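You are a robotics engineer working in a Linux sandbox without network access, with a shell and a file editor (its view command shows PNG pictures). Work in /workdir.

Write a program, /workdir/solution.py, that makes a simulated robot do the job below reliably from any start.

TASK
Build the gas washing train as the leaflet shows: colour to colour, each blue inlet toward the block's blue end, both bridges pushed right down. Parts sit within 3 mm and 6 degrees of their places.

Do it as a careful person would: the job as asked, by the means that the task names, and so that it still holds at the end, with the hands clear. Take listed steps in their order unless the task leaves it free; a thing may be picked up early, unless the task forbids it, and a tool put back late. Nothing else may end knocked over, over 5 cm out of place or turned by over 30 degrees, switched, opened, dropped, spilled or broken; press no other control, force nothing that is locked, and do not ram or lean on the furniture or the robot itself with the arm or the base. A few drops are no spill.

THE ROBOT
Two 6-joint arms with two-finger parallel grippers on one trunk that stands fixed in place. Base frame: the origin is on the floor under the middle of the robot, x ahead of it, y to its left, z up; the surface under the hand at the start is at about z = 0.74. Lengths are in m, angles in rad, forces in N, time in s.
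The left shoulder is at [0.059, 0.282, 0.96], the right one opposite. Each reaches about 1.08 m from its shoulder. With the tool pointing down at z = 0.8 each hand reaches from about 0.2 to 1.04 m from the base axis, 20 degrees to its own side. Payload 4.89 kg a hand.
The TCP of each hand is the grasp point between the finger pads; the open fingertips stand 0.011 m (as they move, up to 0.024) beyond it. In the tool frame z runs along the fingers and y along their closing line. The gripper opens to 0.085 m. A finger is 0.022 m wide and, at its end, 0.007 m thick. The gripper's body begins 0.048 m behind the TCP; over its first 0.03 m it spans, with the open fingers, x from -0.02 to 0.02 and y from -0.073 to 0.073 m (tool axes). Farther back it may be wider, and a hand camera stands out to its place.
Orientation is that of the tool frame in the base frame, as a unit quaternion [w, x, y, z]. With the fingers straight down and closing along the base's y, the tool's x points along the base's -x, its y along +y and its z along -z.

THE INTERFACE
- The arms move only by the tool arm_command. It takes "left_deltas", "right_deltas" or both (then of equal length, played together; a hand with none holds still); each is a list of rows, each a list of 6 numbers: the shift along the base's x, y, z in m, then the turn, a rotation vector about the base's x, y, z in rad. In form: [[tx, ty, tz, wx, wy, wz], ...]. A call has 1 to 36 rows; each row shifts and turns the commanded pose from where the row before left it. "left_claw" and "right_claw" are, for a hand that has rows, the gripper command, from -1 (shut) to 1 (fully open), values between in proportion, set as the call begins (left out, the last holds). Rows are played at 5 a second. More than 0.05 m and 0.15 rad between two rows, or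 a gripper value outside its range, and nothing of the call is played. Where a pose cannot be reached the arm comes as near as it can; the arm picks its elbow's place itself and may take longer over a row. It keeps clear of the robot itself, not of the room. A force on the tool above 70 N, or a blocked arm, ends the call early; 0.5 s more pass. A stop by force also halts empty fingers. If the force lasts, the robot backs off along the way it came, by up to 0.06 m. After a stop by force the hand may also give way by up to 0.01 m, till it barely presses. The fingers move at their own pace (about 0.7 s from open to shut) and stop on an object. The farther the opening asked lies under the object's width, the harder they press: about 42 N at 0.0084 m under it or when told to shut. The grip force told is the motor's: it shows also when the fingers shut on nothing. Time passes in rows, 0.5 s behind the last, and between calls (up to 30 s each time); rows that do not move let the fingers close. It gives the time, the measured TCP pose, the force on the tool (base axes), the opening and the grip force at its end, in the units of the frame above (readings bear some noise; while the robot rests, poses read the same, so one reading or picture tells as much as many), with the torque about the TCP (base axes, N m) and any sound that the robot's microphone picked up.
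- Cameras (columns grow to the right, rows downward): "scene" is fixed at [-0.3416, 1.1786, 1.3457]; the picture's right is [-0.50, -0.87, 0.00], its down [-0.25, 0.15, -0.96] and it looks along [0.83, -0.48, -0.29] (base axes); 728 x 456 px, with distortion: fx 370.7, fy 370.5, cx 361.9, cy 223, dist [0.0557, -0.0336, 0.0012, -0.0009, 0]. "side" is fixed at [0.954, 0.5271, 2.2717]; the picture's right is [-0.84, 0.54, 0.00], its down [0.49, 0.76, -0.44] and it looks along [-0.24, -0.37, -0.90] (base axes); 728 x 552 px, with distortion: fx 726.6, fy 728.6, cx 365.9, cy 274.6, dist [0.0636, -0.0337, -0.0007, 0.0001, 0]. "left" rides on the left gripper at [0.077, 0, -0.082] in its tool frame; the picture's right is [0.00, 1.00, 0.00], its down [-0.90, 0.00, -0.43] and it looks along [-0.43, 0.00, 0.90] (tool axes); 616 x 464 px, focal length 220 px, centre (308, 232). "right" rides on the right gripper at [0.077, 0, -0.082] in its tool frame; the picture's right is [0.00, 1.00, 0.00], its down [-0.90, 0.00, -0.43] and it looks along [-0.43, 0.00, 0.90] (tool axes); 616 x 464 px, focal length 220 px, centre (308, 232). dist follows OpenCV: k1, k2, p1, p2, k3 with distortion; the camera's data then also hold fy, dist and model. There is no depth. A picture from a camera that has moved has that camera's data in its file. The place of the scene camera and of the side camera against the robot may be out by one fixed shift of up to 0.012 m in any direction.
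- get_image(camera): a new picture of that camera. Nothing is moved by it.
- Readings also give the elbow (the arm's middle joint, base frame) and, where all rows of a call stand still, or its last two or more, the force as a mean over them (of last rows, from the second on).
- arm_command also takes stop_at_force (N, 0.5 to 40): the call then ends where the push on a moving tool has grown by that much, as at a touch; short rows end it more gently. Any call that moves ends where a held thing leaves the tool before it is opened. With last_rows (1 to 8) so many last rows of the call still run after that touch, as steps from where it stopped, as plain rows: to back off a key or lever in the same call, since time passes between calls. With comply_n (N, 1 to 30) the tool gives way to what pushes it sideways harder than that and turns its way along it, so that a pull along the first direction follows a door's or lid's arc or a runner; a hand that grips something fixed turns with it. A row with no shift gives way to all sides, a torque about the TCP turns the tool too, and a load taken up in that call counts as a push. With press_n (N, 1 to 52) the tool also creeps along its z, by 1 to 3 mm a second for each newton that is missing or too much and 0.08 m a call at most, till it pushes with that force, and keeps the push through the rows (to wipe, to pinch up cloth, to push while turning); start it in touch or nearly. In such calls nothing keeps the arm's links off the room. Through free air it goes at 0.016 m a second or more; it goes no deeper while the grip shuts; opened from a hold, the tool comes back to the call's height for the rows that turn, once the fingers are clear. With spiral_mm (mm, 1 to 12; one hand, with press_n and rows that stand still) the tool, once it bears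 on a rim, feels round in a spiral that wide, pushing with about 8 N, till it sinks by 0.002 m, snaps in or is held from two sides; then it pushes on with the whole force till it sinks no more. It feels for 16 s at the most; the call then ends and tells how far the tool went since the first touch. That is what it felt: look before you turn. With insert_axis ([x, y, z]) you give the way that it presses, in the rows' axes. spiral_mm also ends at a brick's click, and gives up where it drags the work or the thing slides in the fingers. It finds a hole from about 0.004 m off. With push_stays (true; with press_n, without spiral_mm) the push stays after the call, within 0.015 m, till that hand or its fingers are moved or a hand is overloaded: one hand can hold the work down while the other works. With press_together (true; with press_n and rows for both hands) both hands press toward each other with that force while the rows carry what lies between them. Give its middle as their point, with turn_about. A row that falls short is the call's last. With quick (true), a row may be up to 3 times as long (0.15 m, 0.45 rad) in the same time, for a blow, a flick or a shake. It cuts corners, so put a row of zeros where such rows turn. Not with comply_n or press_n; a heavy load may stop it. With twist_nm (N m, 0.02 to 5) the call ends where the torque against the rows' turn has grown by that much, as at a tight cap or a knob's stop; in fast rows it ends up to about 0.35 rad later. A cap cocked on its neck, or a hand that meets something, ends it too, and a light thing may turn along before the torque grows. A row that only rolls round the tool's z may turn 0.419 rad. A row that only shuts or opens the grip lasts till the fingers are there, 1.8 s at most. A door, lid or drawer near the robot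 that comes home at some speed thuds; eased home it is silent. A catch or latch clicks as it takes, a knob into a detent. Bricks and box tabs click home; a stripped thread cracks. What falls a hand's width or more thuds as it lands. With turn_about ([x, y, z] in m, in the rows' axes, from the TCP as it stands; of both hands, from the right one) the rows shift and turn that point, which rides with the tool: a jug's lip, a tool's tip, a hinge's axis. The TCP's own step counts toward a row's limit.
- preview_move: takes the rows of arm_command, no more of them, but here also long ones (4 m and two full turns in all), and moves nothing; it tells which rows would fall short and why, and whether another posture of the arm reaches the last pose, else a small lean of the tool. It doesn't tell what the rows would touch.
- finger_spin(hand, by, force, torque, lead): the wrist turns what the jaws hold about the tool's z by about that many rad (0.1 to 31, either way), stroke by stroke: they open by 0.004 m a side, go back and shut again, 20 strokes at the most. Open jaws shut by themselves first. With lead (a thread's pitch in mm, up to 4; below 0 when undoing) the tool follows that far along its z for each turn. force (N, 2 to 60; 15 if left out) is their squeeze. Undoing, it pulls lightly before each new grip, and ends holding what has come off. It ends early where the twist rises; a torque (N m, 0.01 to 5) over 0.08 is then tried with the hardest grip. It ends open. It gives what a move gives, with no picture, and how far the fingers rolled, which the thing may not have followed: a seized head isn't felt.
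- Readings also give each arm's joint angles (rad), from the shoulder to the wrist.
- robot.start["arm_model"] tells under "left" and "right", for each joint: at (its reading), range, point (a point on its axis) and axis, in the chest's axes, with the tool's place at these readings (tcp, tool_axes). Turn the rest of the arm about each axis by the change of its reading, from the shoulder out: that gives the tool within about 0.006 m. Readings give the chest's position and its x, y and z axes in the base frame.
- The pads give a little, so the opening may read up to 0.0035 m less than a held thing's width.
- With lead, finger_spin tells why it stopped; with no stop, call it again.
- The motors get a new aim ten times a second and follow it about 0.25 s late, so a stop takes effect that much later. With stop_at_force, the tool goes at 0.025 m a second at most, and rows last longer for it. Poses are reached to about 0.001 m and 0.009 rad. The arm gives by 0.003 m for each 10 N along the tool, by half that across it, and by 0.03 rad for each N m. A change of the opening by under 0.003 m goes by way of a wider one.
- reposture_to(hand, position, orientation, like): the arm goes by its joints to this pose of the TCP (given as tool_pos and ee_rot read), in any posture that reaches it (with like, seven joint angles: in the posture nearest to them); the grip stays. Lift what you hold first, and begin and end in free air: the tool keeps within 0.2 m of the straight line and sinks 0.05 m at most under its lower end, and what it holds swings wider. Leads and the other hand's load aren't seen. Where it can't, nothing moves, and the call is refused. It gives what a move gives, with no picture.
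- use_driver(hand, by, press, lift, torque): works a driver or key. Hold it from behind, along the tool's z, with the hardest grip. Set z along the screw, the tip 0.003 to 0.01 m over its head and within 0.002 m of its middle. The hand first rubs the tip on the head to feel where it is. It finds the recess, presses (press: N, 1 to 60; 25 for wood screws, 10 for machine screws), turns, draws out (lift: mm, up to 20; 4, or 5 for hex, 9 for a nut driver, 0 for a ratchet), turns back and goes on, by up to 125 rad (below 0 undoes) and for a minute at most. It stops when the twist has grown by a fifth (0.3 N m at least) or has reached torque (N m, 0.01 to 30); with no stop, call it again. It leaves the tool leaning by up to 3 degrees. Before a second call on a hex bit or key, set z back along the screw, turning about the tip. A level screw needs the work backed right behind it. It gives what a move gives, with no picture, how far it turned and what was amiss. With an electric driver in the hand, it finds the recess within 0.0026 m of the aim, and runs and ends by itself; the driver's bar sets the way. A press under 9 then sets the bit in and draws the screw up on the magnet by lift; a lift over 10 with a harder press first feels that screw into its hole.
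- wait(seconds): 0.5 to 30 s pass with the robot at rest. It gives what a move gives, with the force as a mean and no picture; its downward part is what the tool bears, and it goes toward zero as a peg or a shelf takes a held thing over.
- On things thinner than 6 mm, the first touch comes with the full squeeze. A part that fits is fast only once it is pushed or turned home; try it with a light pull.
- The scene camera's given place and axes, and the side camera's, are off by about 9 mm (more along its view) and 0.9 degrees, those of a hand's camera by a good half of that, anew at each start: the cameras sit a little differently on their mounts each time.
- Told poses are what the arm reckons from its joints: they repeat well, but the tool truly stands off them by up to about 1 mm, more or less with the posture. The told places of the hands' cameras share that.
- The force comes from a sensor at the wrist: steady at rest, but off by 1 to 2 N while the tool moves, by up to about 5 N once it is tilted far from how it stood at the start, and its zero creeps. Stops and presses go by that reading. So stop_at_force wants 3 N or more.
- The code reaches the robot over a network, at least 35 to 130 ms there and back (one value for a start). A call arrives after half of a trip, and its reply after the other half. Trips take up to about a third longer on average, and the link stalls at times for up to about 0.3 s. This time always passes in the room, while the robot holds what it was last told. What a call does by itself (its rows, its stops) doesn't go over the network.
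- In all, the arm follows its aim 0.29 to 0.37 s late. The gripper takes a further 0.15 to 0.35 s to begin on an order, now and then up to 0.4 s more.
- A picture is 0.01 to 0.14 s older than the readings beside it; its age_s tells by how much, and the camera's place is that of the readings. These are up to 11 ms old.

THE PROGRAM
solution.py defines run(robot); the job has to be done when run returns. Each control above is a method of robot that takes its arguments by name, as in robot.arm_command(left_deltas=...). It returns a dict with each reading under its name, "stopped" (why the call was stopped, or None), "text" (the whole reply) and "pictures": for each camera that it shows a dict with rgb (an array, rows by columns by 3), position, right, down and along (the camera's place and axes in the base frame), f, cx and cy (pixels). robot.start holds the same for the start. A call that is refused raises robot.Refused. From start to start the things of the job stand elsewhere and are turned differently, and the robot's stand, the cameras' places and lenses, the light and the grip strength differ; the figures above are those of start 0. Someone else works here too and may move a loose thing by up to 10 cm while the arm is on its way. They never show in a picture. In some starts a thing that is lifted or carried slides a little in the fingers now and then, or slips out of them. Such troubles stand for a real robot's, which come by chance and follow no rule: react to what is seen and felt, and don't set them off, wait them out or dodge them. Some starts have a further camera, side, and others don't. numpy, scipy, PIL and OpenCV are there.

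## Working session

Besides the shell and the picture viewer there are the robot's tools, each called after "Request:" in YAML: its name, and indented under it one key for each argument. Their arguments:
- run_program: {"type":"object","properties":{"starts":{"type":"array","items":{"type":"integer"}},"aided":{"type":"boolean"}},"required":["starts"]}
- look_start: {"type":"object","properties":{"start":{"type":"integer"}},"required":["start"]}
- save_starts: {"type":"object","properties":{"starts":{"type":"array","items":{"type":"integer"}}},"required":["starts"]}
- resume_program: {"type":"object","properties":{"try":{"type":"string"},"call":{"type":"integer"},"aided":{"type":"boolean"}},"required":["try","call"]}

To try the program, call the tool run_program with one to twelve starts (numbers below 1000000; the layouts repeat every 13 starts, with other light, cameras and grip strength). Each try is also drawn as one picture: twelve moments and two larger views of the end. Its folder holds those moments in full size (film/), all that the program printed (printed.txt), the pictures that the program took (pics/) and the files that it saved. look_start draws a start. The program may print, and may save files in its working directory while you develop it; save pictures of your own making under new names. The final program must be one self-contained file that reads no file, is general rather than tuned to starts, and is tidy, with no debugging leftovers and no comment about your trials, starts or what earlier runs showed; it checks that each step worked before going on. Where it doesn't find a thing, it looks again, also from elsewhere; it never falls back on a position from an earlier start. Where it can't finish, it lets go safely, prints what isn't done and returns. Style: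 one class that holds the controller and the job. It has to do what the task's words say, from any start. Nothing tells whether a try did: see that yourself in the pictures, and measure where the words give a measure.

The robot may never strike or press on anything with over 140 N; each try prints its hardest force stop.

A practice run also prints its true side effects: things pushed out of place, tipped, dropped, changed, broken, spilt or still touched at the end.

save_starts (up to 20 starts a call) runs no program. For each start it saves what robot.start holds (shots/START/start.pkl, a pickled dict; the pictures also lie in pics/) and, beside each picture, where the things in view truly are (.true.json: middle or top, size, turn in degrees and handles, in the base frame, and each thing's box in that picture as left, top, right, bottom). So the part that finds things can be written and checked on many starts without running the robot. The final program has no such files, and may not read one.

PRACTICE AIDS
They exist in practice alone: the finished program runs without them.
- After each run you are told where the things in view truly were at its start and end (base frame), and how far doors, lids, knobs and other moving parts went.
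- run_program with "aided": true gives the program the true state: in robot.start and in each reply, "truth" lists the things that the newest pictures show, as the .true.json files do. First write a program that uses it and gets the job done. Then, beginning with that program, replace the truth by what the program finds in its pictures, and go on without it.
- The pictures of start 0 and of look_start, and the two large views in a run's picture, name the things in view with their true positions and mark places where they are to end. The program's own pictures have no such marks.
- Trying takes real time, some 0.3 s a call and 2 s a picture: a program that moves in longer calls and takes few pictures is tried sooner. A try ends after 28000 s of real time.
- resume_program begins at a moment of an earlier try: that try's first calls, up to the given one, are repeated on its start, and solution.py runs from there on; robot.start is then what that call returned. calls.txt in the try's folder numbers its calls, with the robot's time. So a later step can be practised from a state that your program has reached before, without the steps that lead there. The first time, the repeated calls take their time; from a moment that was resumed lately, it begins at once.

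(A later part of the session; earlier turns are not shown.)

```bash
cd /workdir; sed -n 741,1080p dev/main.py
```

```text
        for other, hand in itertools.product(blockers, hands):
            picks = self.picks(other, hand, other.handles + spare_handles(other), self.exits(other))
            plan = self.plan_setting_down(other, picks, False)
            if plan:
                return plan
        raise RuntimeError(f"the {part.name} cannot be gripped")

    # Handling

    def slide(self, step, stride, force):
        """Shifts the tool in rows of this length; tells whether it got there without meeting that force."""
        return self.follow(straight(np.eye(4), shift(step), stride), stop_at_force=force)

    def withdraw(self, step, force):
        """Shifts the tool away from its work, as far as the arm is free and what it holds meets nothing new."""
        steps = np.linspace(0, 1, 16)[:, None] * step
        poses = np.array([shift(way) @ self.tool() for way in steps])
        allowed = self.free(poses) | (np.linalg.norm(steps, axis=1) < 0.031)
        if self.held:
            gaps = self.gaps(poses, obstacles_of(self.known(self.held.part)), self.width(), load=self.held)
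            allowed &= gaps > (gaps[0] - 8 * MM if gaps[0] < -1 * MM else -1 * MM)
        self.slide(steps[np.cumprod(allowed).sum() - 1], 0.005, force)

    def set_fingers(self, width):
        self.follow(self.tool()[None], width)

    def grip_holds(self):
        """Whether the fingers hold the part by the piece that was planned."""
        return -3.5 * MM < self.width() - self.held.width < 2.5 * MM

    def grasp(self, plan):
        part = plan.part
        part.failed.append(plan.grip)
        self.set_fingers(plan.opening)
        self.travel(part.pose @ invert(plan.grip) @ shift(-Z * BACK_OFF))
        view = self.picture()
        trial = moved(part, part.pose, (0.5 * MM, 0.5 * MM, 0.3 * MM, 0.002, 0.002, 0.002))
        refine([trial], [view], self.known(part), (3, 2, 1.5))
        self.note("hover", trial, step_between(part.pose, trial.pose) * 1000)
        if trial.support < 0.3 and trial.samples > 10:
            self.doubt(part, view)
        self.confirm([view], part.pose[:3, 3], part)
        part.pose = trial.pose
        grip = part.pose @ invert(plan.grip)
        above = grip @ shift(-Z * (BACK_OFF - 0.01))
        if not self.follow(np.vstack([straight(view.tool, above, 0.005), straight(above, grip, 0.005)[1:]]),
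                           stop_at_force=6):
            raise RuntimeError(f"the fingers met something at the {part.name}")
        self.held, plan.lifted, plan.askew, part.checked = plan, False, False, False
        self.set_fingers(0)
        if not self.grip_holds():
            raise RuntimeError(f"the fingers missed the {part.name}")

    def lift(self):
        """Takes the gripped part out of where it is; if anything is amiss while it is still low, puts it back."""
        plan, start = self.held, self.tool()
        try:
            if not self.follow(np.array([shift(step) for step in [0 * Z] + list(plan.exit)]), stop_at_force=12):
                raise RuntimeError(f"the {plan.part.name} did not come free")
            plan.exit, plan.lifted = [0 * Z], True
            self.confirm([self.gauge()], start[:3, 3], *self.loose)
        except RuntimeError:
            self.set_fingers(0)
            plan.lifted &= self.tool()[2, 3] - start[2, 3] > 0.07
            if self.width() > EMPTY and not plan.lifted:
                self.slide((start - self.tool())[:3, 3], 2 * MM, 5)
            raise

    def gauge(self):
        """Measures in one picture how the part sits in the fingers; a bottle seen end on shows only its slide."""
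        plan, view = self.held, self.picture()
        part, others = plan.part, self.known(plan.part)
        visible = np.eye(6)[2] if part.kind == "bottle" and plan.grip[2, 2] < -0.9 else np.ones(6)
        firm = moved(part, part.pose, visible * (0.3 * MM, 0.3 * MM, 0.2 * MM, 0.004, 0.004, 0.02))
        firm.basis = plan.basis
        firm.solids = [altered(body, tone="any") if body.tone == "white" else body for body in part.solids]
        trials = []
        refine([firm], [view], others, (3, 2, 1.5))
        for pivot, slide in itertools.product((0, -0.15, 0.15), (0, -4 * MM, 4 * MM)):
            guess = part.pose @ plan.basis @ twist(visible * (0, 0, slide, 0, pivot, 0)) @ invert(plan.basis)
            trials.append(moved(firm, guess, visible * (3 * MM, 0.3 * MM, 3 * MM, 0.02, 0.1, 0.1)))
            refine(trials[-1:], [view], others, (8, 5, 3, 2, 1.5))
            if max(firm.support, trials[-1].support) > 0.75:
                break
        slipped = max(trials, key=lambda trial: trial.support)
        best = slipped if slipped.support > firm.support + 0.08 else firm
        self.note("gauge", best, "%.2f %.2f" % (firm.support, slipped.support), step_between(part.pose, slipped.pose) * 1000)
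        in_sight = firm.samples > (15 if plan.fits else 60)
        if not self.grip_holds() or in_sight and best.support < 0.35:
            plan.askew = True
            raise RuntimeError(f"the {part.name} has slipped")
        if best.support >= 0.35 and firm.samples > 15:
            part.pose, plan.grip = best.pose, invert(view.tool) @ best.pose
        return view

    def goal_of(self, plan):
        """Where the held part meets its hosts, with the turn that the plan gives it."""
        part, hosts = plan.part, self.hosts(plan.part)
        seat = min(self.seats(part), key=lambda seat: np.linalg.norm(seat[:3, 3] - plan.goal[:3, 3]))
        if part.kind == "head":
            seat[:2, 3] = hosts[0].pose[:2, 3]
        elif part.kind == "bridge" and not self.entered(part):
            tips = [apply(head.pose, (X * side * NIPPLE_X + Z * NIPPLE_TOP) * MM) for head, side in zip(hosts, (1, -1))]
            seat = span(*tips, (BRIDGE_SEAT - NIPPLE_TOP) * MM)
        return seat @ upright((0, 0, 0), plan.turn)

    def line_up(self, plan, height, aside=0 * Z):
        """Brings the held part to stand straight above its place; returns how high it is."""
        part = plan.part
        for _ in range(4):
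            view = self.gauge()
            self.align([view])
            for host in self.hosts(part):
                slack = np.array([0.2 * MM, 0.2 * MM, 0, 0, 0, 0.005]) * (1 if host.checked else 4)
                trial = moved(host, host.pose, slack)
                refine([trial], [view], self.known(host), (2, 1.5) if host.checked else (4, 2, 1.5))
                self.note("   host", trial, step_between(host.pose, trial.pose) * 1000)
                host.pose = trial.pose
            error = step_between(part.pose, shift(Z * height + aside) @ self.goal_of(plan))
            self.note("   error", error * 1000)
            error[np.abs(error) < (0.25 * MM, 0.25 * MM, 1 * MM, 0.01, 0.01, 9 if part.kind == "bottle" else 0.012)] = 0
            part.pose = frame(turn(error[3:]) @ part.pose[:3, :3], part.pose[:3, 3] + error[:3])
            correction = straight(view.tool, part.pose @ invert(plan.grip), 0.004)
            if error.any() and not self.follow(correction, stop_at_force=6):
                raise RuntimeError(f"the {part.name} met something above its place")
            if np.linalg.norm(error[:2]) < part.play and abs(error[2]) < 2 * MM and np.linalg.norm(error[3:]) < 0.03:
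                break
        return part.pose[2, 3] - self.goal_of(plan)[2, 3]

    def press_home(self, plan, height):
        """Lowers the held part and, where it needs that, feels it in or pushes it down; tells whether it is in."""
        part, bottom = plan.part, self.tool()[2, 3] - height
        self.slide(-Z * (height + 3 * MM), 1.2 * MM, 5)
        left = self.tool()[2, 3] - bottom
        if part.pushed[0] < left < part.pushed[1] and part.kind == "bottle":
            self.follow(self.tool()[None], press_n=9, spiral_mm=4, insert_axis=[0, 0, -1])
        elif part.pushed[0] < left < part.pushed[1]:
            self.slide(-Z * (left + 9 * MM), 1 * MM, 15)
        self.gauge()
        self.note("   left", left * 1000, (self.tool()[2, 3] - bottom) * 1000, (part.pose - self.goal_of(plan))[2, 3] * 1000)
        return (part.pose - self.goal_of(plan))[2, 3] < part.home and tilt_of(part.pose) < 0.12

    def release(self):
        """Opens the fingers a little and draws them back."""
        if self.held:
            self.set_fingers(max(self.held.width, self.width()) + 0.01)
            self.held = None
        self.withdraw(-self.tool()[:3, 2] * BACK_OFF, 8)

    def fit(self, plan):
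        """Carries the held part to its place and puts it in; where it meets a rim, tries again a little aside."""
        part = plan.part
        self.travel(shift(Z * plan.entry) @ plan.goal @ invert(plan.grip))
        for height, lower in zip(part.entries, part.entries[1:]):
            if not self.slide(Z * (lower - self.line_up(plan, height)), 0.004, 5):
                raise RuntimeError(f"the {part.name} met something above its place")
        swing = unit(np.cross(Z, self.tool()[:3, 1])) * 2.2 * part.play
        for along, across in ((0, 0), (1, 0), (-1, 0), (0, 1), (0, -1), (2, 0), (-2, 0)):
            height = self.line_up(plan, part.entries[-1], along * swing + across * np.cross(Z, swing))
            top = self.tool()[2, 3]
            if self.press_home(plan, height):
                return
            for host in self.hosts(part):
                host.checked = False
            self.slide(Z * (top - self.tool()[2, 3]), 0.004, 25)
        raise RuntimeError(f"the {part.name} does not go in")

    def set_down(self, plan):
        """Carries the held part to a free spot and lowers it until it rests on the table."""
        self.travel(shift(Z * plan.entry) @ plan.goal @ invert(plan.grip))
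        self.confirm([self.picture()], plan.goal[:3, 3], plan.part)
        if self.slide(-Z * (plan.entry - 0.012), 3 * MM, 4):
            self.slide(-Z * 0.04, 1.2 * MM, 3)

    def deliver(self):
        """Puts the held part in its place if it is due and the grip allows it, and else on a free spot."""
        pick, part = self.held, self.held.part
        part.pose = self.tool() @ pick.grip
        plan = (pick.due and self.plan_fitting(part, [pick])
                or pick.onward and self.plan_setting_down(part, [pick], True)
                or self.plan_setting_down(part, [pick], False))
        if not plan:
            raise RuntimeError(f"there is no room to put the {part.name} down")
        self.note("DELIVER", plan.turn, plan.goal[:3, 3] * 1000, "lean", lean_of(plan.goal @ invert(plan.grip)))
        self.held, plan.tries = plan, pick.tries + 1
        if plan.turn is None:
            self.set_down(plan)
        else:
            self.fit(plan)
        part.pose = plan.goal if plan.turn is None else self.goal_of(plan)
        part.failed, part.adjusted = [], 0
        self.release()

    def adjust(self, part):
        """Grips a part that is in its place from above, and turns and pushes it right."""
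        arm, obstacles = self.arms[self.hand], obstacles_of(self.known(part))
        lift, seat = shift(Z * 1.5 * MM * (part.kind != "bridge")), self.seat(part)
        own_turn = yaw_of(invert(seat) @ part.pose)
        own_turn = {"bottle": own_turn, "head": 0, "bridge": np.pi * round(own_turn / np.pi)}[part.kind]
        height = max((part.pose - seat)[2, 3], 0)
        goal, plans = seat @ upright(Z * height, own_turn), []
        for pick in self.picks(part, self.hand, part.handles[:1], [Record(shifts=[lift[:3, 3]], cost=0)])[:40]:
            joints = joints_for(arm, lift @ np.array([part.pose, goal]) @ invert(pick.grip))
            if pick.grip[2, 2] < -0.99 and np.isfinite(joints).all():
                poses = sweep(arm, *joints, 0.02)
                if self.free(poses).all() and self.gaps(poses, obstacles, pick.width + 0.01).min() > 1 * MM:
                    plans.append(altered(pick, goal=goal, turn=own_turn, total=pick.cost + 0.02 * len(poses)))
        part.adjusted += 1
        if not plans:
            raise RuntimeError(f"the {part.name} cannot be set right")
        plan = min(plans, key=lambda plan: plan.total)
        self.note("ADJUST", part)
        self.grasp(plan)
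        self.slide(lift[:3, 3], 1 * MM, 25)
        self.follow(sweep(arm, *joints_for(arm, lift @ np.array([part.pose, goal]) @ invert(plan.grip)), 0.025))
        if self.press_home(plan, self.line_up(plan, height + lift[2, 3])):
            part.pose = self.goal_of(plan)
        self.release()

    def fetch(self, part):
        """Picks up the part, or else a thing that is in its way."""
        plan = self.plan(part)
        self.note("PLAN", plan.part, plan.hand, plan.turn, plan.cost, "lean", lean_of(plan.part.pose @ invert(plan.grip)),
                  lean_of(plan.goal @ invert(plan.grip)))
        if plan.hand != self.hand or plan.part is not part:
            self.use(plan.hand)
            self.inspect(plan.part)
        plan.due, plan.onward, plan.tries = plan.turn is not None, plan.part is part, 0
        self.grasp(plan)
        self.lift()

    def stand_here(self):
        """Lowers a held bottle onto the table right where it is, if there is room; tells whether it did."""
        plan, pose = self.held, self.tool() @ self.held.grip
        height = pose[2, 3] - self.table
        if plan.part.kind != "bottle" or tilt_of(pose) > 0.15 or np.any(beyond(pose[:3, 3], self.sides) > -0.05):
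            return False
        poses = np.array([shift(-Z * drop) @ self.tool() for drop in np.linspace(0, height - 0.01, 12)])
        gaps = self.gaps(poses, obstacles_of(self.known(plan.part)), plan.opening, load=plan)
        if gaps.min() < 8 * MM or not self.free(poses).all():
            return False
        self.slide(-Z * (height + 2 * MM), 1.2 * MM, 3)
        plan.part.pose = self.tool() @ plan.grip
        return True

    def retreat(self):
        """Gets clear after a step has failed; a lifted part stays in the fingers, unless it sits askew in them."""
        plan, carrying = self.held, False
        if plan and plan.lifted:
            self.set_fingers(0)
            plan.askew |= not self.grip_holds()
            carrying = self.width() > EMPTY and not (plan.askew and self.stand_here())
        if carrying:
            self.withdraw(Z * np.clip(self.table + 0.26 - self.tool()[2, 3], 1 * MM, 0.15), 25)
            plan.askew |= not self.grip_holds()
            plan.due &= not plan.askew and plan.tries < 2
            plan.onward &= not plan.askew
            if plan.askew and plan.tries < 3:
                self.deliver()
        elif plan or self.tool()[2, 3] < self.table + 0.2:
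            self.release()

    def review(self):
        """Looks the whole train over; a part that is not as it was left has to be checked again."""
        views = list(itertools.islice(self.close_ups(self.heads[1]), 3))
        self.align(views)
        for part in self.loose:
            trial = moved(part, part.pose, (0.3 * MM,) * 3 + (0.003,) * 3)
            refine([trial], views, self.known(part), (2, 1.5))
            part.checked = trial.support > 0.5 and np.linalg.norm((trial.pose - part.pose)[:3, 3]) < 1.5 * MM
            self.note("RESULT", trial, part.checked, self.errors(part) * 1000)

    def unfinished(self):
        return [part for part in self.loose if not self.in_place(part)]

    def advance(self):
        """Takes the next step with the first part, in the leaflet's order, that is not in its place."""
        part = self.unfinished()[0]
        if part.pose is None:
            raise RuntimeError(f"the {part.name} is not to be seen")
        if not part.checked:
            self.use(max(self.hands(), key=lambda hand: min(len(self.lookouts(part, hand)), 6)))
            self.inspect(part)
        elif self.entered(part) and part.adjusted < 3:
            self.adjust(part)
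        else:
            self.fetch(part)

    def build(self):
        """Works through the leaflet's steps, each time from what is seen; returns when all is in place."""
        astray, reviewed, setbacks = True, False, 0
        for _ in range(160):
            try:
                if astray:
                    self.retreat()
                    self.survey()
                    astray = False
                elif self.held:
                    self.deliver()
                    reviewed = False
                elif self.unfinished():
                    self.advance()
                elif reviewed:
                    break
                else:
                    self.review()
                    reviewed = True
            except (RuntimeError, ValueError, self.robot.Refused) as setback:
                print(f"Looking again: {setback}.")
                self.note("SETBACK", setback)
                astray, reviewed, setbacks = True, False, setbacks + 1
                if setbacks > PATIENCE:
                    break

    def let_go(self):
        """Leaves a part that is still held on a free spot or, failing that, on whatever lies under it."""
        try:
            if self.held and self.held.lifted and self.width() > EMPTY:
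                self.held.due = self.held.onward = False
                self.deliver()
        except (RuntimeError, self.robot.Refused):
            if self.held:
                self.slide(-Z * (self.tool()[2, 3] - self.table), 3 * MM, 3)
        if self.held or self.tool()[2, 3] < self.table + 0.2:
            self.release()

    def work(self):
        """Does the job, leaves the hands clear and tells what is not done."""
        self.build()
        try:
            self.let_go()
            self.park()
        except (RuntimeError, self.robot.Refused) as setback:
            print(f"The arm stays where it is: {setback}.")
        names = [part.name for part in self.unfinished()]
        print(f"Not done: {', '.join(names)} not in place." if names else "The gas washing train is built.")


def run(robot):
    GasTrain(robot).work()
```

```bash
cd /workdir; grep -n "\.open\|\.image\|\.maps\|\.rgb" solution.py; sed -n '/^def mask_out/,/^$/p' solution.py; for r in 027_start2002 027_start2006 027_start2010 027_start2011; do echo == $r; cat runs/$r/printed.txt; ls runs/$r | head; done
```

```text
244:        keep = sample(view.open, pixels) > 252
255:    colours = sample(view.rgb, line) * view.gains
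259:        inside = sample(view.maps[tone.removeprefix("pale ")], line) / 255
523:    """A hand camera's picture with its colour maps, all in bytes; .open is full where the picture may be used."""
536:        cv2.circle(view.open, pixel, radius, 0, -1)
559:    rays = unit(pixel_rays(view, *np.indices(view.open.shape)))
560:    return as_bytes((view.open > 0) * ramp(-rays @ camera_pose(view)[2, :3], 0.3, 0.6))
576:            values = cv2.dilate(plan_map(view, view.maps[tone], fine, z) / 255, np.ones((3, 3)))
579:            plan = plan_map(view, view.rgb, fine, z)
616:    plans = (plan_map(view, view.rgb, grid, z) * view.gains for view in views)
639:    heights = np.zeros(view.open.shape, np.float32)
665:        layers = np.dstack([cv2.multiply(view.maps[tone], weight, scale=1 / 255) for tone in TONES] + [weight])
1614:        return bool(self.held) or self.route(self.tool(plan.hand), hover, plan.opening, hand=plan.hand) is not None
1720:        self.set_fingers(plan.opening)
1916:        gaps = self.gaps(poses, obstacles_of(self.known(plan.part)), plan.opening, load=plan)
def mask_out(view, spheres, margin):
    local = apply(invert(camera_pose(view)), spheres[:, :3])
    ahead = local[:, 2] > 0.03
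    radii = (spheres[ahead, 3] + margin) * view.focal / local[ahead, 2] + 3
    for pixel, radius in zip(project(view, local[ahead]).round().astype(int).tolist(), radii.astype(int).tolist()):
        cv2.circle(view.open, pixel, radius, 0, -1)

== 027_start2002
Looking again: the green bottle has slipped on its way.
Looking again: the bridge did not come free.
Looking again: the bridge has slipped on its way.
Looking again: the bridge has slipped on its way.
The gas washing train is built.
calls.txt
film
film.png
pics
printed.txt
solution.py
== 027_start2006
Looking again: the bridge has moved.
The gas washing train is built.
calls.txt
film
film.png
pics
printed.txt
solution.py
== 027_start2010
Looking again: the green head has slipped on its way.
The gas washing train is built.
calls.txt
film
film.png
pics
printed.txt
solution.py
== 027_start2011
Looking again: the block has moved.
Looking again: the green head did not come free.
The gas washing train is built.
calls.txt
film
film.png
pics
printed.txt
solution.py
```

```bash
cd /workdir; sed -n 1,80p dev/dry.py | cut -c1-200; cat dev/mock.py | cut -c1-200
```

```text
"""geometry-only rehearsal of the job on recombined layouts"""
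import sys,os,glob,re; sys.path.insert(0,'/workdir/dev')
os.environ['OMP_NUM_THREADS']=os.environ['OPENBLAS_NUM_THREADS']='1'
from mock import *
import main,space
def layouts():
    f='/workdir/v/layouts.pkl'
    if not os.path.exists(f):
        L={}
        for d in sorted(glob.glob('/workdir/runs/01[89]_*')+glob.glob('/workdir/runs/02[12]_*'))[::-1]:
            l=int(d.split('start')[1])%13
            if l in L or not os.path.exists(d+'/log.pkl'): continue
            D=pickle.load(open(d+'/log.pkl','rb'))
            P=next((e['poses'] for e in D['log'] if e['poses'] and all(p is not None for p in e['poses'])),None)
            if P is None or len(D['sides'])!=3: continue
            st={k:v for k,v in D['start'].items() if k!='pictures'}; st['pictures']={h:None for h in HANDS}
            L[l]=dict(poses=P,sides=D['sides'],start=st)
        pickle.dump(L,open(f,'wb'))
    return pickle.load(open(f,'rb'))
L=layouts()
def table_frame(l):
    s=L[l]['sides']; yaw=np.round(np.arctan2(-s[1,1],-s[1,0])/(np.pi/4))*np.pi/4
    c=np.linalg.solve(s[:2,:2],-s[:2,2]); return upright((*c,0),yaw)
def stub(parts,*a,**k):
    for p in parts: p.support,p.samples=.9,200
main.refine=stub; main.mask_out=lambda *a:None
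_h={}
def cached(f):
    def g(part):
        k=(f.__name__,part.name)
        if k not in _h: _h[k]=f(part)
        return _h[k]
    return g
main.handles_of=cached(space.handles_of); main.spare_handles=cached(space.spare_handles)
class Dry(GasTrain):
    def __init__(s,l,poses,seed=0,verbose=False):
        m=Mock.__new__(Mock); m.start=L[l]['start']; m.r=dict(m.start); m.Refused=KeyError; m.get_image=lambda camera:{'pictures':{camera:None}}
        s.verbose=verbose; s.events=[]; s.setbacks=[]; s.risk=0
        super().__init__(m); s.chance=np.random.default_rng(seed); s.sides=L[l]['sides']
        for p,q in zip(s.everything(),poses): p.pose=q.copy()
    def everything(s): return [s.block,s.rack,s.leaflet]+s.loose
    def note(s,*w):
        if w[0]=='SETBACK': s.setbacks.append(str(w[1]) if isinstance(w[1],RuntimeError) else traceback.format_exc())
        if w[0]=='PLAN': s.events.append('%s%s%s%.1f'%(w[1].name[0]+w[1].kind[:2],'~' if w[3] is None else ':',w[2][0],w[4]))
        if s.verbose and w[0] in('PLAN','DELIVER','SETBACK','ADJUST'): print(*map(fmt,w),flush=True)
    def view_of(s,hand,picture): return Record(told=s.tool(hand)@CAMERA_MOUNT,trim=np.eye(4))
    def width(s,hand=None):
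        w=super().width(hand); return max(w,s.held.width) if s.held and hand in(None,s.hand) else w
    def fitted(s,part,guess,views,reaches=None):
        t=moved(part,guess); t.support,t.samples=.9*bool(views),200; return t
    def find_loose(s,parts,*a):
        for p in parts: p.pose=None
    def calibrate(s):
        mid=s.block.pose[:3,3]+Z*.034
        n=len(s.circle(mid,(0.2,-0.15,0.2,-0.15,0.2))+s.circle(mid+unit((s.shoulder()-mid)*(1,1,0))*.18,(0,.1,0)))
        if n<3: raise RuntimeError('few views')
        s.calibrated.add(s.hand)
    def survey(s):
        if not s.calibrated:
            hand=min(HANDS,key=lambda h:np.linalg.norm(s.shoulder(h)-s.block.pose[:3,3])); s.hand=HANDS[hand=='left']; s.use(hand)
        elif not s.circle(s.block.pose[:3,3],(.1,0,.1,0)): raise RuntimeError('no survey views')
        s.circle(s.rack.pose[:3,3]+Z*.03,(0,0,0,0))
        for p in s.loose:
            p.lost=False
            if not s.entered(p): p.checked=False
        s.table_points+=[p.pose[:3,3] for p in s.known()]
    def slide(s,step,stride,force):
        p=s.held
        if p and step[2]<0 and p.lifted|(p.turn is not None):
            low=(s.tool()@p.grip)[2,3]-(p.goal if p.turn is None else s.goal_of(p))[2,3]
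            if -step[2]>low: super().slide(-Z*max(low,1e-5),stride,force); return False
        return super().slide(step,stride,force)
    def set_down(s,plan):
        super().set_down(plan)
        g=plan.goal=plan.goal.copy(); p=plan.part
        if p.kind=='head': g[:]=g@upright((0,0,0),s.chance.normal(0,.15))
        g[2,3]+=s.table-placed(g[None],p.skin)[0,:,2].min()
models=Dry(0,L[0]['poses']).everything()
def clash(part,pose,others,margin):
    return clearance(placed(pose[None],part.skin),obstacles_of(others))[0]<margin
import sys,pickle; sys.path.insert(0,'/workdir/dev')
from devrun import *
class Mock:
    def __init__(s,start):
        s.start=pickle.load(open(f'/workdir/shots/{start}/start.pkl','rb')); s.r=dict(s.start)
    def arm_command(s,**k):
        for h in HANDS:
            if h+'_deltas' in k:
                w,x,y,z=s.r[h+'_ee_rot']; R=Rotation.from_quat([x,y,z,w]); p=np.array(s.r[h+'_tool_pos'])
                for row in k[h+'_deltas']:
                    assert np.linalg.norm(row[:3])<.05 and np.linalg.norm(row[3:])<.15,row
                    p=p+row[:3]; R=Rotation.from_rotvec(row[3:])*R
                x,y,z,w=R.as_quat(); s.r=dict(s.r); s.r[h+'_ee_rot']=[w,x,y,z]; s.r[h+'_tool_pos']=list(p)
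                s.r['time_s']+=len(k[h+'_deltas'])*.2+.5
                if h+'_claw' in k: s.r[h+'_width']=(k[h+'_claw']+1)/2*OPEN
        s.r['stopped']=None; s.r['text']='time'; return s.r
    def get_image(s,camera): return {'pictures':s.start['pictures']}
def replay(run,upto=None):
    """controller with the logged views of a run"""
    D=pickle.load(open(f'/workdir/runs/{run}/log.pkl','rb'))
    m=Mock.__new__(Mock); m.start=D['start']; m.r=dict(D['start']); j=Dev(m); j.D=D
    for h in HANDS: j.trims[h][:]=D['trims'][h]
    j.table=D['table']; j.sides=D.get('sides',j.sides); j.all=list(j.views)
    class Lazy:
        def __init__(s): s.cache={}
        def __len__(s): return len(D['log'][:upto])
        def __getitem__(s,i):
            if isinstance(i,slice): return [s[k] for k in range(len(s))[i]]
            i=range(len(s))[i]
            if i not in s.cache:
                if len(s.cache)>24: s.cache.pop(next(iter(s.cache)))
                e=D['log'][i]; keep=j.reading; j.reading=e['reading']; s.cache[i]=GasTrain.view_of(j,e['hand'],e['picture']); j.reading=keep
            return s.cache[i]
    for e in D['log'][2:upto]:
        j.reading=m.r=e['reading']; j.hand=e['hand']; j.calibrated.add(e['hand'])
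        if len(j.gains[e['hand']])<10: j.gains[e['hand']].append(white_gains(e['picture']['rgb']))
    j.all=Lazy(); j.views=j.all[-9:]
    for p,q in zip(j.everything(),D['poses'] if upto is None or upto>=len(D['log']) else D['log'][upto]['poses']): p.pose=q
    return j
CENTRE={'bottle':52.5,'bridge':23,'red head':3.5,'yellow head':-16.5,'green head':-16.5}
def against(part,pose,T):
    """distance (mm) from the nearest true thing of that name, tilt difference"""
    c=apply(pose,[0,0,CENTRE.get(part.name,CENTRE.get(part.kind))*MM])
    C=[t for t in T if t['name'].split()[-1]==part.kind and (part.colour or 'glass') in t['name'] and 'wash' not in t['name']]
    t=min(C,key=lambda t:np.linalg.norm(c-t['centre']))
    return 1000*np.linalg.norm(c-t['centre']),np.degrees(np.arccos(np.clip(pose[2,2],-1,1)))-t['tilt']
def centre_error(part,pose,T):
    c=apply(pose,[0,0,CENTRE.get(part.name,CENTRE.get(part.kind))*MM])
    C=[t for t in T if t['name'].split()[-1]==part.kind and (part.colour or 'glass') in t['name'] and 'wash' not in t['name']]
    if not C: return None
    t=min(C,key=lambda t:np.linalg.norm(c-t['centre']))
    return 1000*(c-t['centre']),t
def moments(run):
    """yields (index, entry, controller set to that moment, view)"""
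    j=replay(run,2)
    for i,e in enumerate(j.D['log']):
        if i<2: continue
        j.reading=j.robot.r=e['reading']; j.hand=e['hand']; j.calibrated.add(e['hand'])
        for p,q in zip(j.everything(),e['poses']): p.pose=q
        j.held=e['held'] and Record(**{**e['held'],'part':j.everything()[e['held']['part']]})
        j.robot.get_image=lambda camera,e=e:{'pictures':{camera:e['picture']}}
        j.log=[]
        yield i,e,j
def recalibrated(run):
    """trim of the first hand from a joint fit of the survey"""
    import os
    f=f'/workdir/runs/{run}/trim.npy'
    if not os.path.exists(f):
        j=replay(run,12); j.note=lambda *w:None; j.table=.74
        for p in j.known():
            if p.kind in('block','rack','bottle'): p.pose[2,3]=.74
        j.hand=j.D['log'][4]['hand']
        for k in range(2): j.bundle(j.all[3:12])
        np.save(f,j.trims[j.hand])
    return np.load(f)
```

View /workdir/runs/027_start2011/film.png

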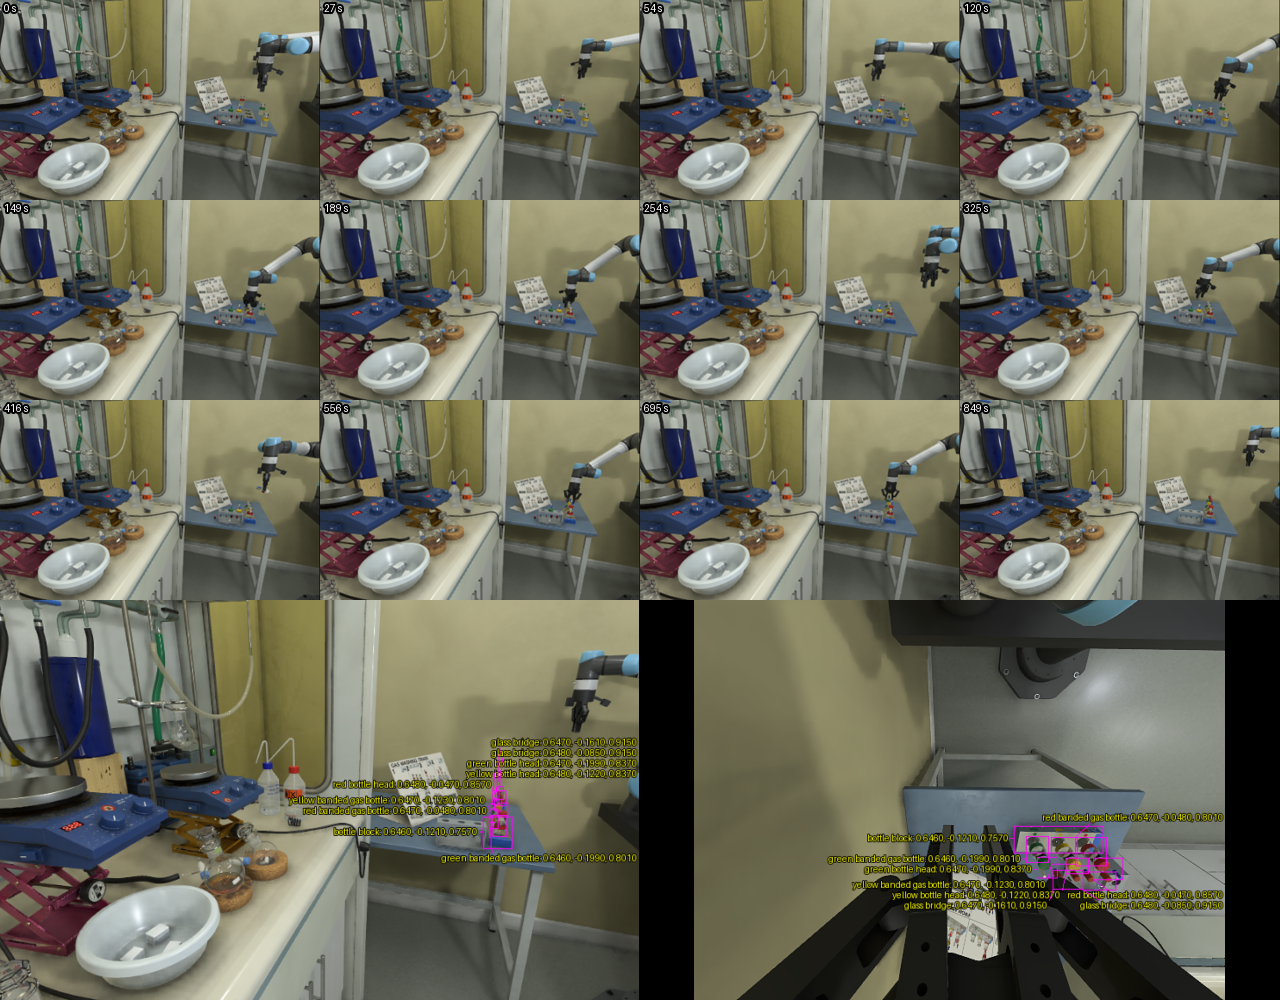

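```bash
cd /workdir; ls runs/027_start2011/pics/*.png | wc -l; cut -c1-170 runs/027_start2011/calls.txt | head -150
```

```text
128
1 2.0 s get_image
2 6.6 s arm_command
3 11.0 s arm_command
4 11.1 s get_image
5 14.4 s arm_command
6 14.5 s get_image
7 17.9 s arm_command
8 18.0 s get_image
9 21.3 s arm_command
10 21.4 s get_image
11 24.8 s arm_command
12 25.0 s get_image
13 27.1 s arm_command
14 27.2 s get_image
15 32.4 s arm_command
16 32.5 s get_image
17 37.7 s arm_command
18 37.8 s get_image
19 42.3 s arm_command
20 42.4 s get_image
21 46.2 s arm_command
22 46.3 s get_image
23 50.1 s arm_command
24 50.2 s get_image
25 54.0 s arm_command
26 54.1 s get_image
27 83.9 s arm_command
28 84.0 s get_image
29 86.0 s arm_command
30 88.5 s arm_command
31 88.6 s get_image
32 92.8 s arm_command
33 94.9 s arm_command
34 96.6 s arm_command
35 96.7 s get_image
36 102.7 s arm_command
37 104.8 s arm_command
38 104.9 s get_image
39 106.2 s arm_command
40 112.6 s arm_command
41 112.7 s get_image
42 114.2 s arm_command
43 118.2 s arm_command
44 119.8 s arm_command
45 119.9 s get_image
46 122.2 s arm_command
47 122.3 s get_image
48 124.3 s arm_command
49 126.2 s arm_command
50 126.3 s get_image
51 130.8 s arm_command
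52 132.9 s arm_command
53 134.6 s arm_command
54 134.8 s get_image
55 138.5 s arm_command
56 140.6 s arm_command
57 140.7 s get_image
58 141.9 s arm_command
59 142.0 s get_image
60 148.9 s arm_command
61 149.1 s get_image
62 150.7 s arm_command
63 154.8 s arm_command
64 156.5 s arm_command
65 156.6 s get_image
66 159.0 s arm_command
67 159.1 s get_image
68 161.1 s arm_command
69 165.4 s arm_command
70 165.5 s get_image
71 169.7 s arm_command
72 171.7 s arm_command
73 173.4 s arm_command
74 173.5 s get_image
75 176.7 s arm_command
76 178.8 s arm_command
77 178.9 s get_image
78 180.2 s arm_command
79 186.9 s arm_command
80 187.0 s get_image
81 188.5 s arm_command
82 192.5 s arm_command
83 194.5 s arm_command
84 194.6 s get_image
85 200.9 s arm_command
86 201.0 s get_image
87 206.8 s arm_command
88 206.9 s get_image
89 226.7 s arm_command
90 233.1 s arm_command
91 233.2 s get_image
92 236.5 s arm_command
93 236.7 s get_image
94 240.0 s arm_command
95 240.1 s get_image
96 243.5 s arm_command
97 243.6 s get_image
98 247.0 s arm_command
99 247.1 s get_image
100 248.9 s arm_command
101 249.1 s get_image
102 254.3 s arm_command
103 254.4 s get_image
104 259.6 s arm_command
105 259.7 s get_image
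106 264.6 s arm_command
107 264.7 s get_image
108 269.0 s arm_command
109 269.1 s get_image
110 271.1 s arm_command
111 274.1 s arm_command
112 274.2 s get_image
113 278.3 s arm_command
114 279.8 s arm_command
115 282.9 s arm_command
116 283.0 s get_image
117 288.7 s arm_command
118 292.8 s arm_command
119 292.9 s get_image
120 295.9 s arm_command
121 299.8 s arm_command
122 301.2 s arm_command
123 305.3 s arm_command
124 313.0 s arm_command
125 318.9 s arm_command
126 318.9 s get_image
127 325.1 s arm_command
128 325.2 s get_image
129 327.5 s arm_command
130 332.1 s arm_command
131 332.1 s get_image
132 336.4 s arm_command
133 337.9 s arm_command
134 339.6 s arm_command
135 339.7 s get_image
136 348.2 s arm_command
137 350.3 s arm_command
138 353.0 s arm_command
139 353.1 s get_image
140 354.5 s arm_command
141 357.0 s arm_command
142 357.1 s get_image
143 358.3 s arm_command
144 363.6 s arm_command
145 371.6 s arm_command
146 374.7 s arm_command
147 374.9 s get_image
148 381.2 s arm_command
149 381.3 s get_image
150 387.6 s arm_command
```

```bash
cd /workdir; ls runs/027_start2011/pics/*.png | xargs -n1 basename | tr '\n' ' ' | cut -c1-2400; echo; cat dev/mont.py; sed -n 150,330p runs/027_start2011/calls.txt | awk '{printf "%s:%s%s ", $1,$2,substr($4,1,1)}'
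```

```text
000_left.png 000_right.png 000_scene.png 000_side.png 001_right.png 005_right.png 008_right.png 010_right.png 013_right.png 015_right.png 018_right.png 021_right.png 024_right.png 026_right.png 029_right.png 031_right.png 034_right.png 037_right.png 040_right.png 045_right.png 049_right.png 053_right.png 058_right.png 060_right.png 064_right.png 069_right.png 073_right.png 075_right.png 078_right.png 082_right.png 085_right.png 088_right.png 093_right.png 097_right.png 100_right.png 105_right.png 108_right.png 110_right.png 114_left.png 116_left.png 119_left.png 121_left.png 123_left.png 125_left.png 128_left.png 130_left.png 132_left.png 135_left.png 138_left.png 142_left.png 146_left.png 154_right.png 157_right.png 160_right.png 164_right.png 169_right.png 172_right.png 178_right.png 180_right.png 182_right.png 185_right.png 187_right.png 190_right.png 193_right.png 195_right.png 200_right.png 202_right.png 204_right.png 207_right.png 212_right.png 214_right.png 217_right.png 222_right.png 225_right.png 230_right.png 232_right.png 234_right.png 236_right.png 240_right.png 244_right.png 248_right.png 251_right.png 255_right.png 259_right.png 261_right.png 263_right.png 265_right.png 268_right.png 277_right.png 279_right.png 281_right.png 283_right.png 285_right.png 288_right.png 290_right.png 292_right.png 294_right.png 296_right.png 300_right.png 304_right.png 308_right.png 310_right.png 313_right.png 315_right.png 319_right.png 323_right.png 325_right.png 327_right.png 329_right.png 332_right.png 337_right.png 342_right.png 344_right.png 348_right.png 352_right.png 354_right.png 357_right.png 359_right.png 362_right.png 366_right.png 371_right.png 373_right.png 376_right.png 381_right.png 383_right.png 385_right.png 387_right.png 390_right.png 

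import pickle,cv2,numpy as np,sys
# mont.py run out half scale cols idx...
run,out,half,sc,cols=sys.argv[1],sys.argv[2],int(sys.argv[3]),float(sys.argv[4]),int(sys.argv[5])
L=pickle.load(open(f'/workdir/runs/{run}/log.pkl','rb'))
ims=[]
for i in map(int,sys.argv[6:]):
    h,st,r=L[i]; im=r['pictures'][h]['rgb'][...,::-1]
    if half: im=im[232-half:232+half,308-half:308+half]
    im=cv2.resize(im,None,fx=sc,fy=sc,interpolation=cv2.INTER_CUBIC)
    cv2.putText(im,str(i),(5,20),0,.7,(0,255,255),2); ims.append(im)
while len(ims)%cols: ims.append(ims[0]*0)
cv2.imwrite(out,np.vstack([np.hstack(ims[j:j+cols]) for j in range(0,len(ims),cols)]))
150:387.6a 151:387.7g 152:394.9a 153:395.0g 154:400.0a 155:400.1g 156:408.1a 157:409.6a 158:409.8g 159:416.0a 160:416.1g 161:423.5a 162:423.6g 163:443.4a 164:446.9a 165:448.8a 166:448.9g 167:451.4a 168:451.5g 169:454.2a 170:454.3g 171:455.7a 172:461.1a 173:461.2g 174:463.1a 175:465.2a 176:471.1a 177:471.2g 178:475.6a 179:475.7g 180:477.2a 181:482.5a 182:482.6g 183:486.9a 184:488.8a 185:490.1a 186:491.8a 187:491.9g 188:493.3a 189:495.0a 190:495.1g 191:496.5a 192:500.6a 193:502.4a 194:502.6g 195:507.0a 196:507.1g 197:511.1a 198:511.2g 199:518.1a 200:518.2g 201:520.0a 202:525.5a 203:525.6g 204:529.6a 205:531.3a 206:536.2a 207:536.3g 208:537.5a 209:541.1a 210:542.8a 211:542.9g 212:544.1a 213:548.6a 214:548.7g 215:550.2a 216:556.2a 217:556.3g 218:557.7a 219:561.6a 220:563.6a 221:563.7g 222:568.1a 223:568.2g 224:572.2a 225:572.3g 226:576.6a 227:576.7g 228:578.5a 229:582.8a 230:583.0g 231:587.4a 232:589.5a 233:592.3a 234:593.4a 235:595.1a 236:599.2a 237:602.6a 238:602.7g 239:606.4a 240:606.5g 241:610.3a 242:610.4g 243:614.1a 244:614.3g 245:617.7a 246:617.8g 247:621.6a 248:621.7g 249:625.5a 250:625.6g 251:629.3a 252:629.5g 253:644.3a 254:644.4g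 255:648.8a 256:648.9g 257:650.9a 258:656.0a 259:656.1g 260:660.3a 261:661.8a 262:666.7a 263:666.8g 264:668.1a 265:673.2a 266:674.9a 267:675.0g 268:679.7a 269:679.8g 270:681.1a 271:685.7a 272:685.8g 273:687.0a 274:687.1g 275:688.5a 276:694.5a 277:694.6g 278:696.2a 279:700.1a 280:701.7a 281:701.8g 282:706.2a 283:706.3g 284:710.9a 285:711.0g 286:717.8a 287:717.9g 288:719.7a 289:724.0a 290:724.1g 291:728.3a 292:729.8a 293:731.9a 294:732.0g 295:733.2a 296:741.1a 297:742.4a 298:744.1a 299:744.2g 300:746.3a 301:746.4g 302:747.7a 303:750.4a 304:755.2a 305:755.3g 306:756.7a 307:760.6a 308:764.6a 309:764.8g 310:770.3a 311:770.4g 312:775.6a 313:775.7g 314:780.7a 315:780.8g 316:782.3a 317:785.4a 318:785.5g 319:789.8a 320:791.2a 321:793.5a 322:793.6g 323:794.8a 324:796.9a 325:802.2a 326:803.9a 327:804.0g 328:805.2a 329:805.4g 330:810.2a 
```

```bash
cd /workdir; cat > dev/pm.py <<'E'
"""pm.py run out cols scale names..: montage of a run's pictures"""
import sys,glob,cv2,numpy as np
run,out,cols,sc=sys.argv[1],sys.argv[2],int(sys.argv[3]),float(sys.argv[4]); ims=[]
for n in sys.argv[5:]:
    f=sorted(glob.glob(f'/workdir/runs/{run}/pics/{int(n):03d}_*.png'))[0]; im=cv2.resize(cv2.imread(f),None,fx=sc,fy=sc,interpolation=cv2.INTER_AREA if sc<1 else cv2.INTER_CUBIC)
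    cv2.putText(im,n,(5,20),0,.7,(0,255,255),2); ims.append(im)
while len(ims)%cols: ims.append(ims[0]*0)
cv2.imwrite(out,np.vstack([np.hstack(ims[j:j+cols]) for j in range(0,len(ims),cols)]))
E
python3 dev/pm.py 027_start2011 v/a.png 3 0.85 100 105 108 110 261 263 265 268 277
```

```text
(no output)
```

View /workdir/v/a.png

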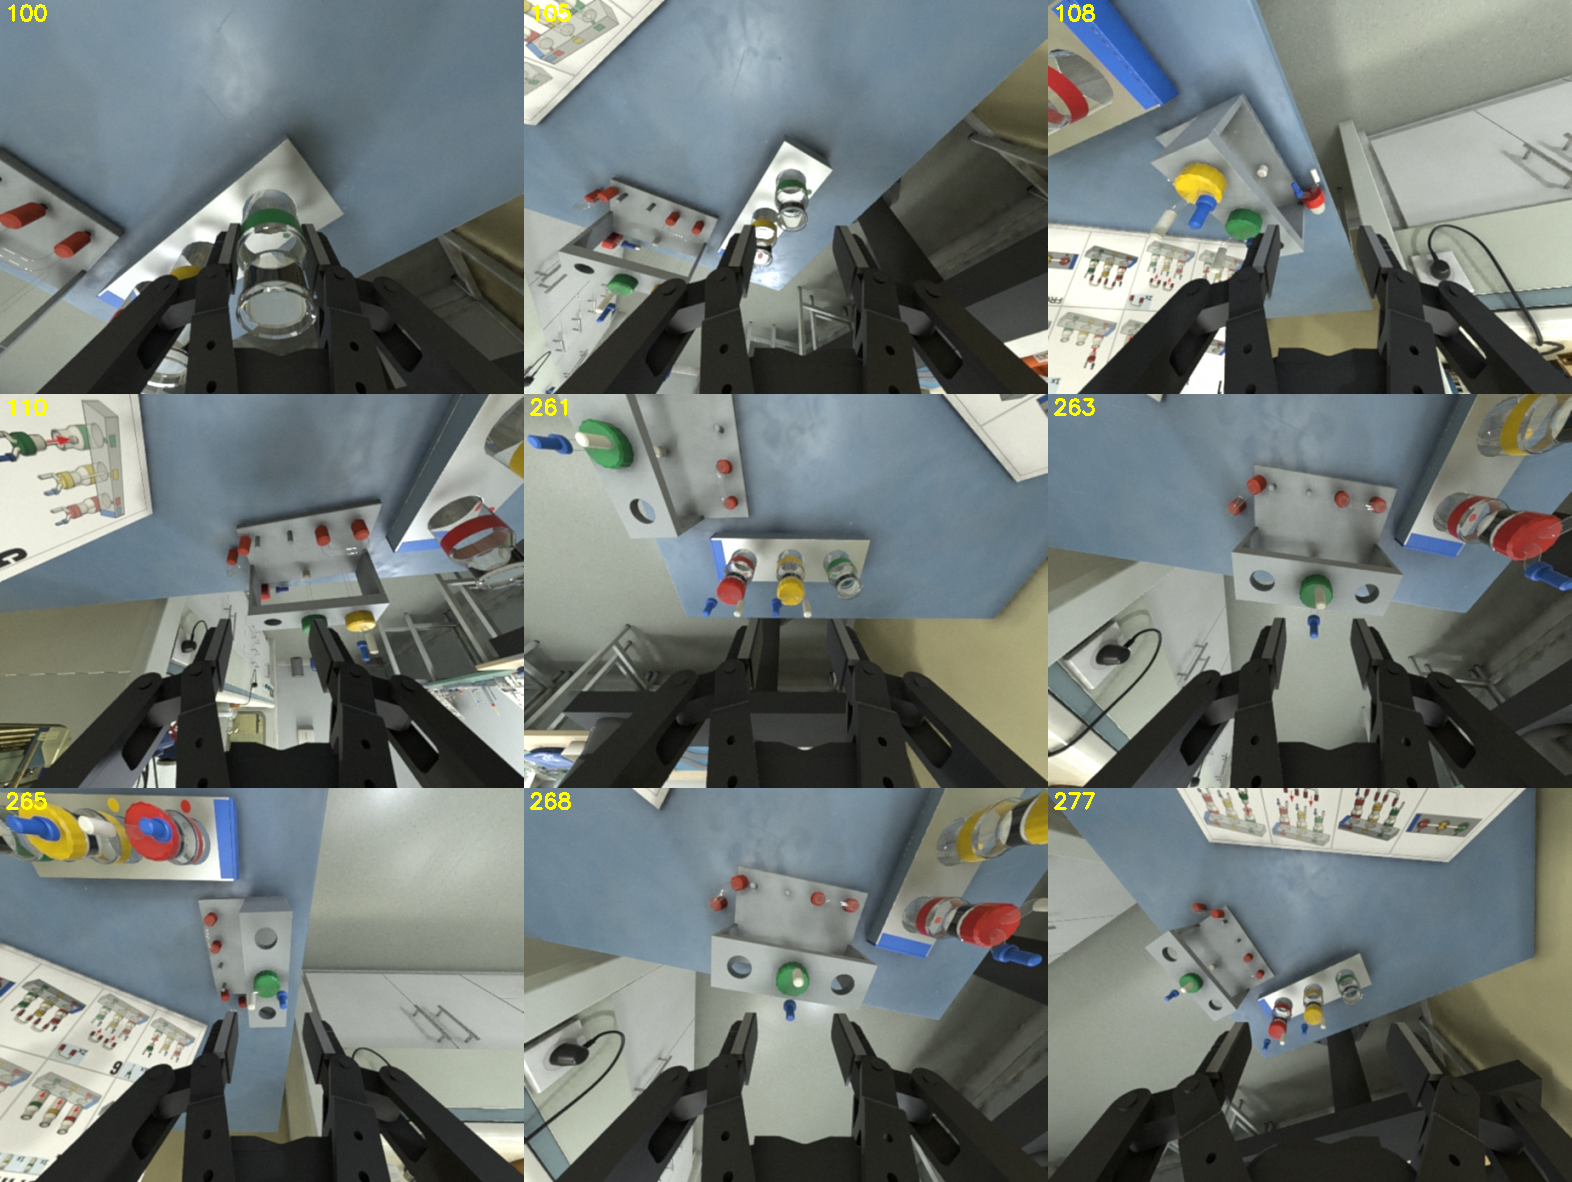

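```bash
cd /workdir; python3 dev/pm.py 027_start2011 v/a.png 3 0.85 160 164 169 172 178 200
```

```text
(no output)
```

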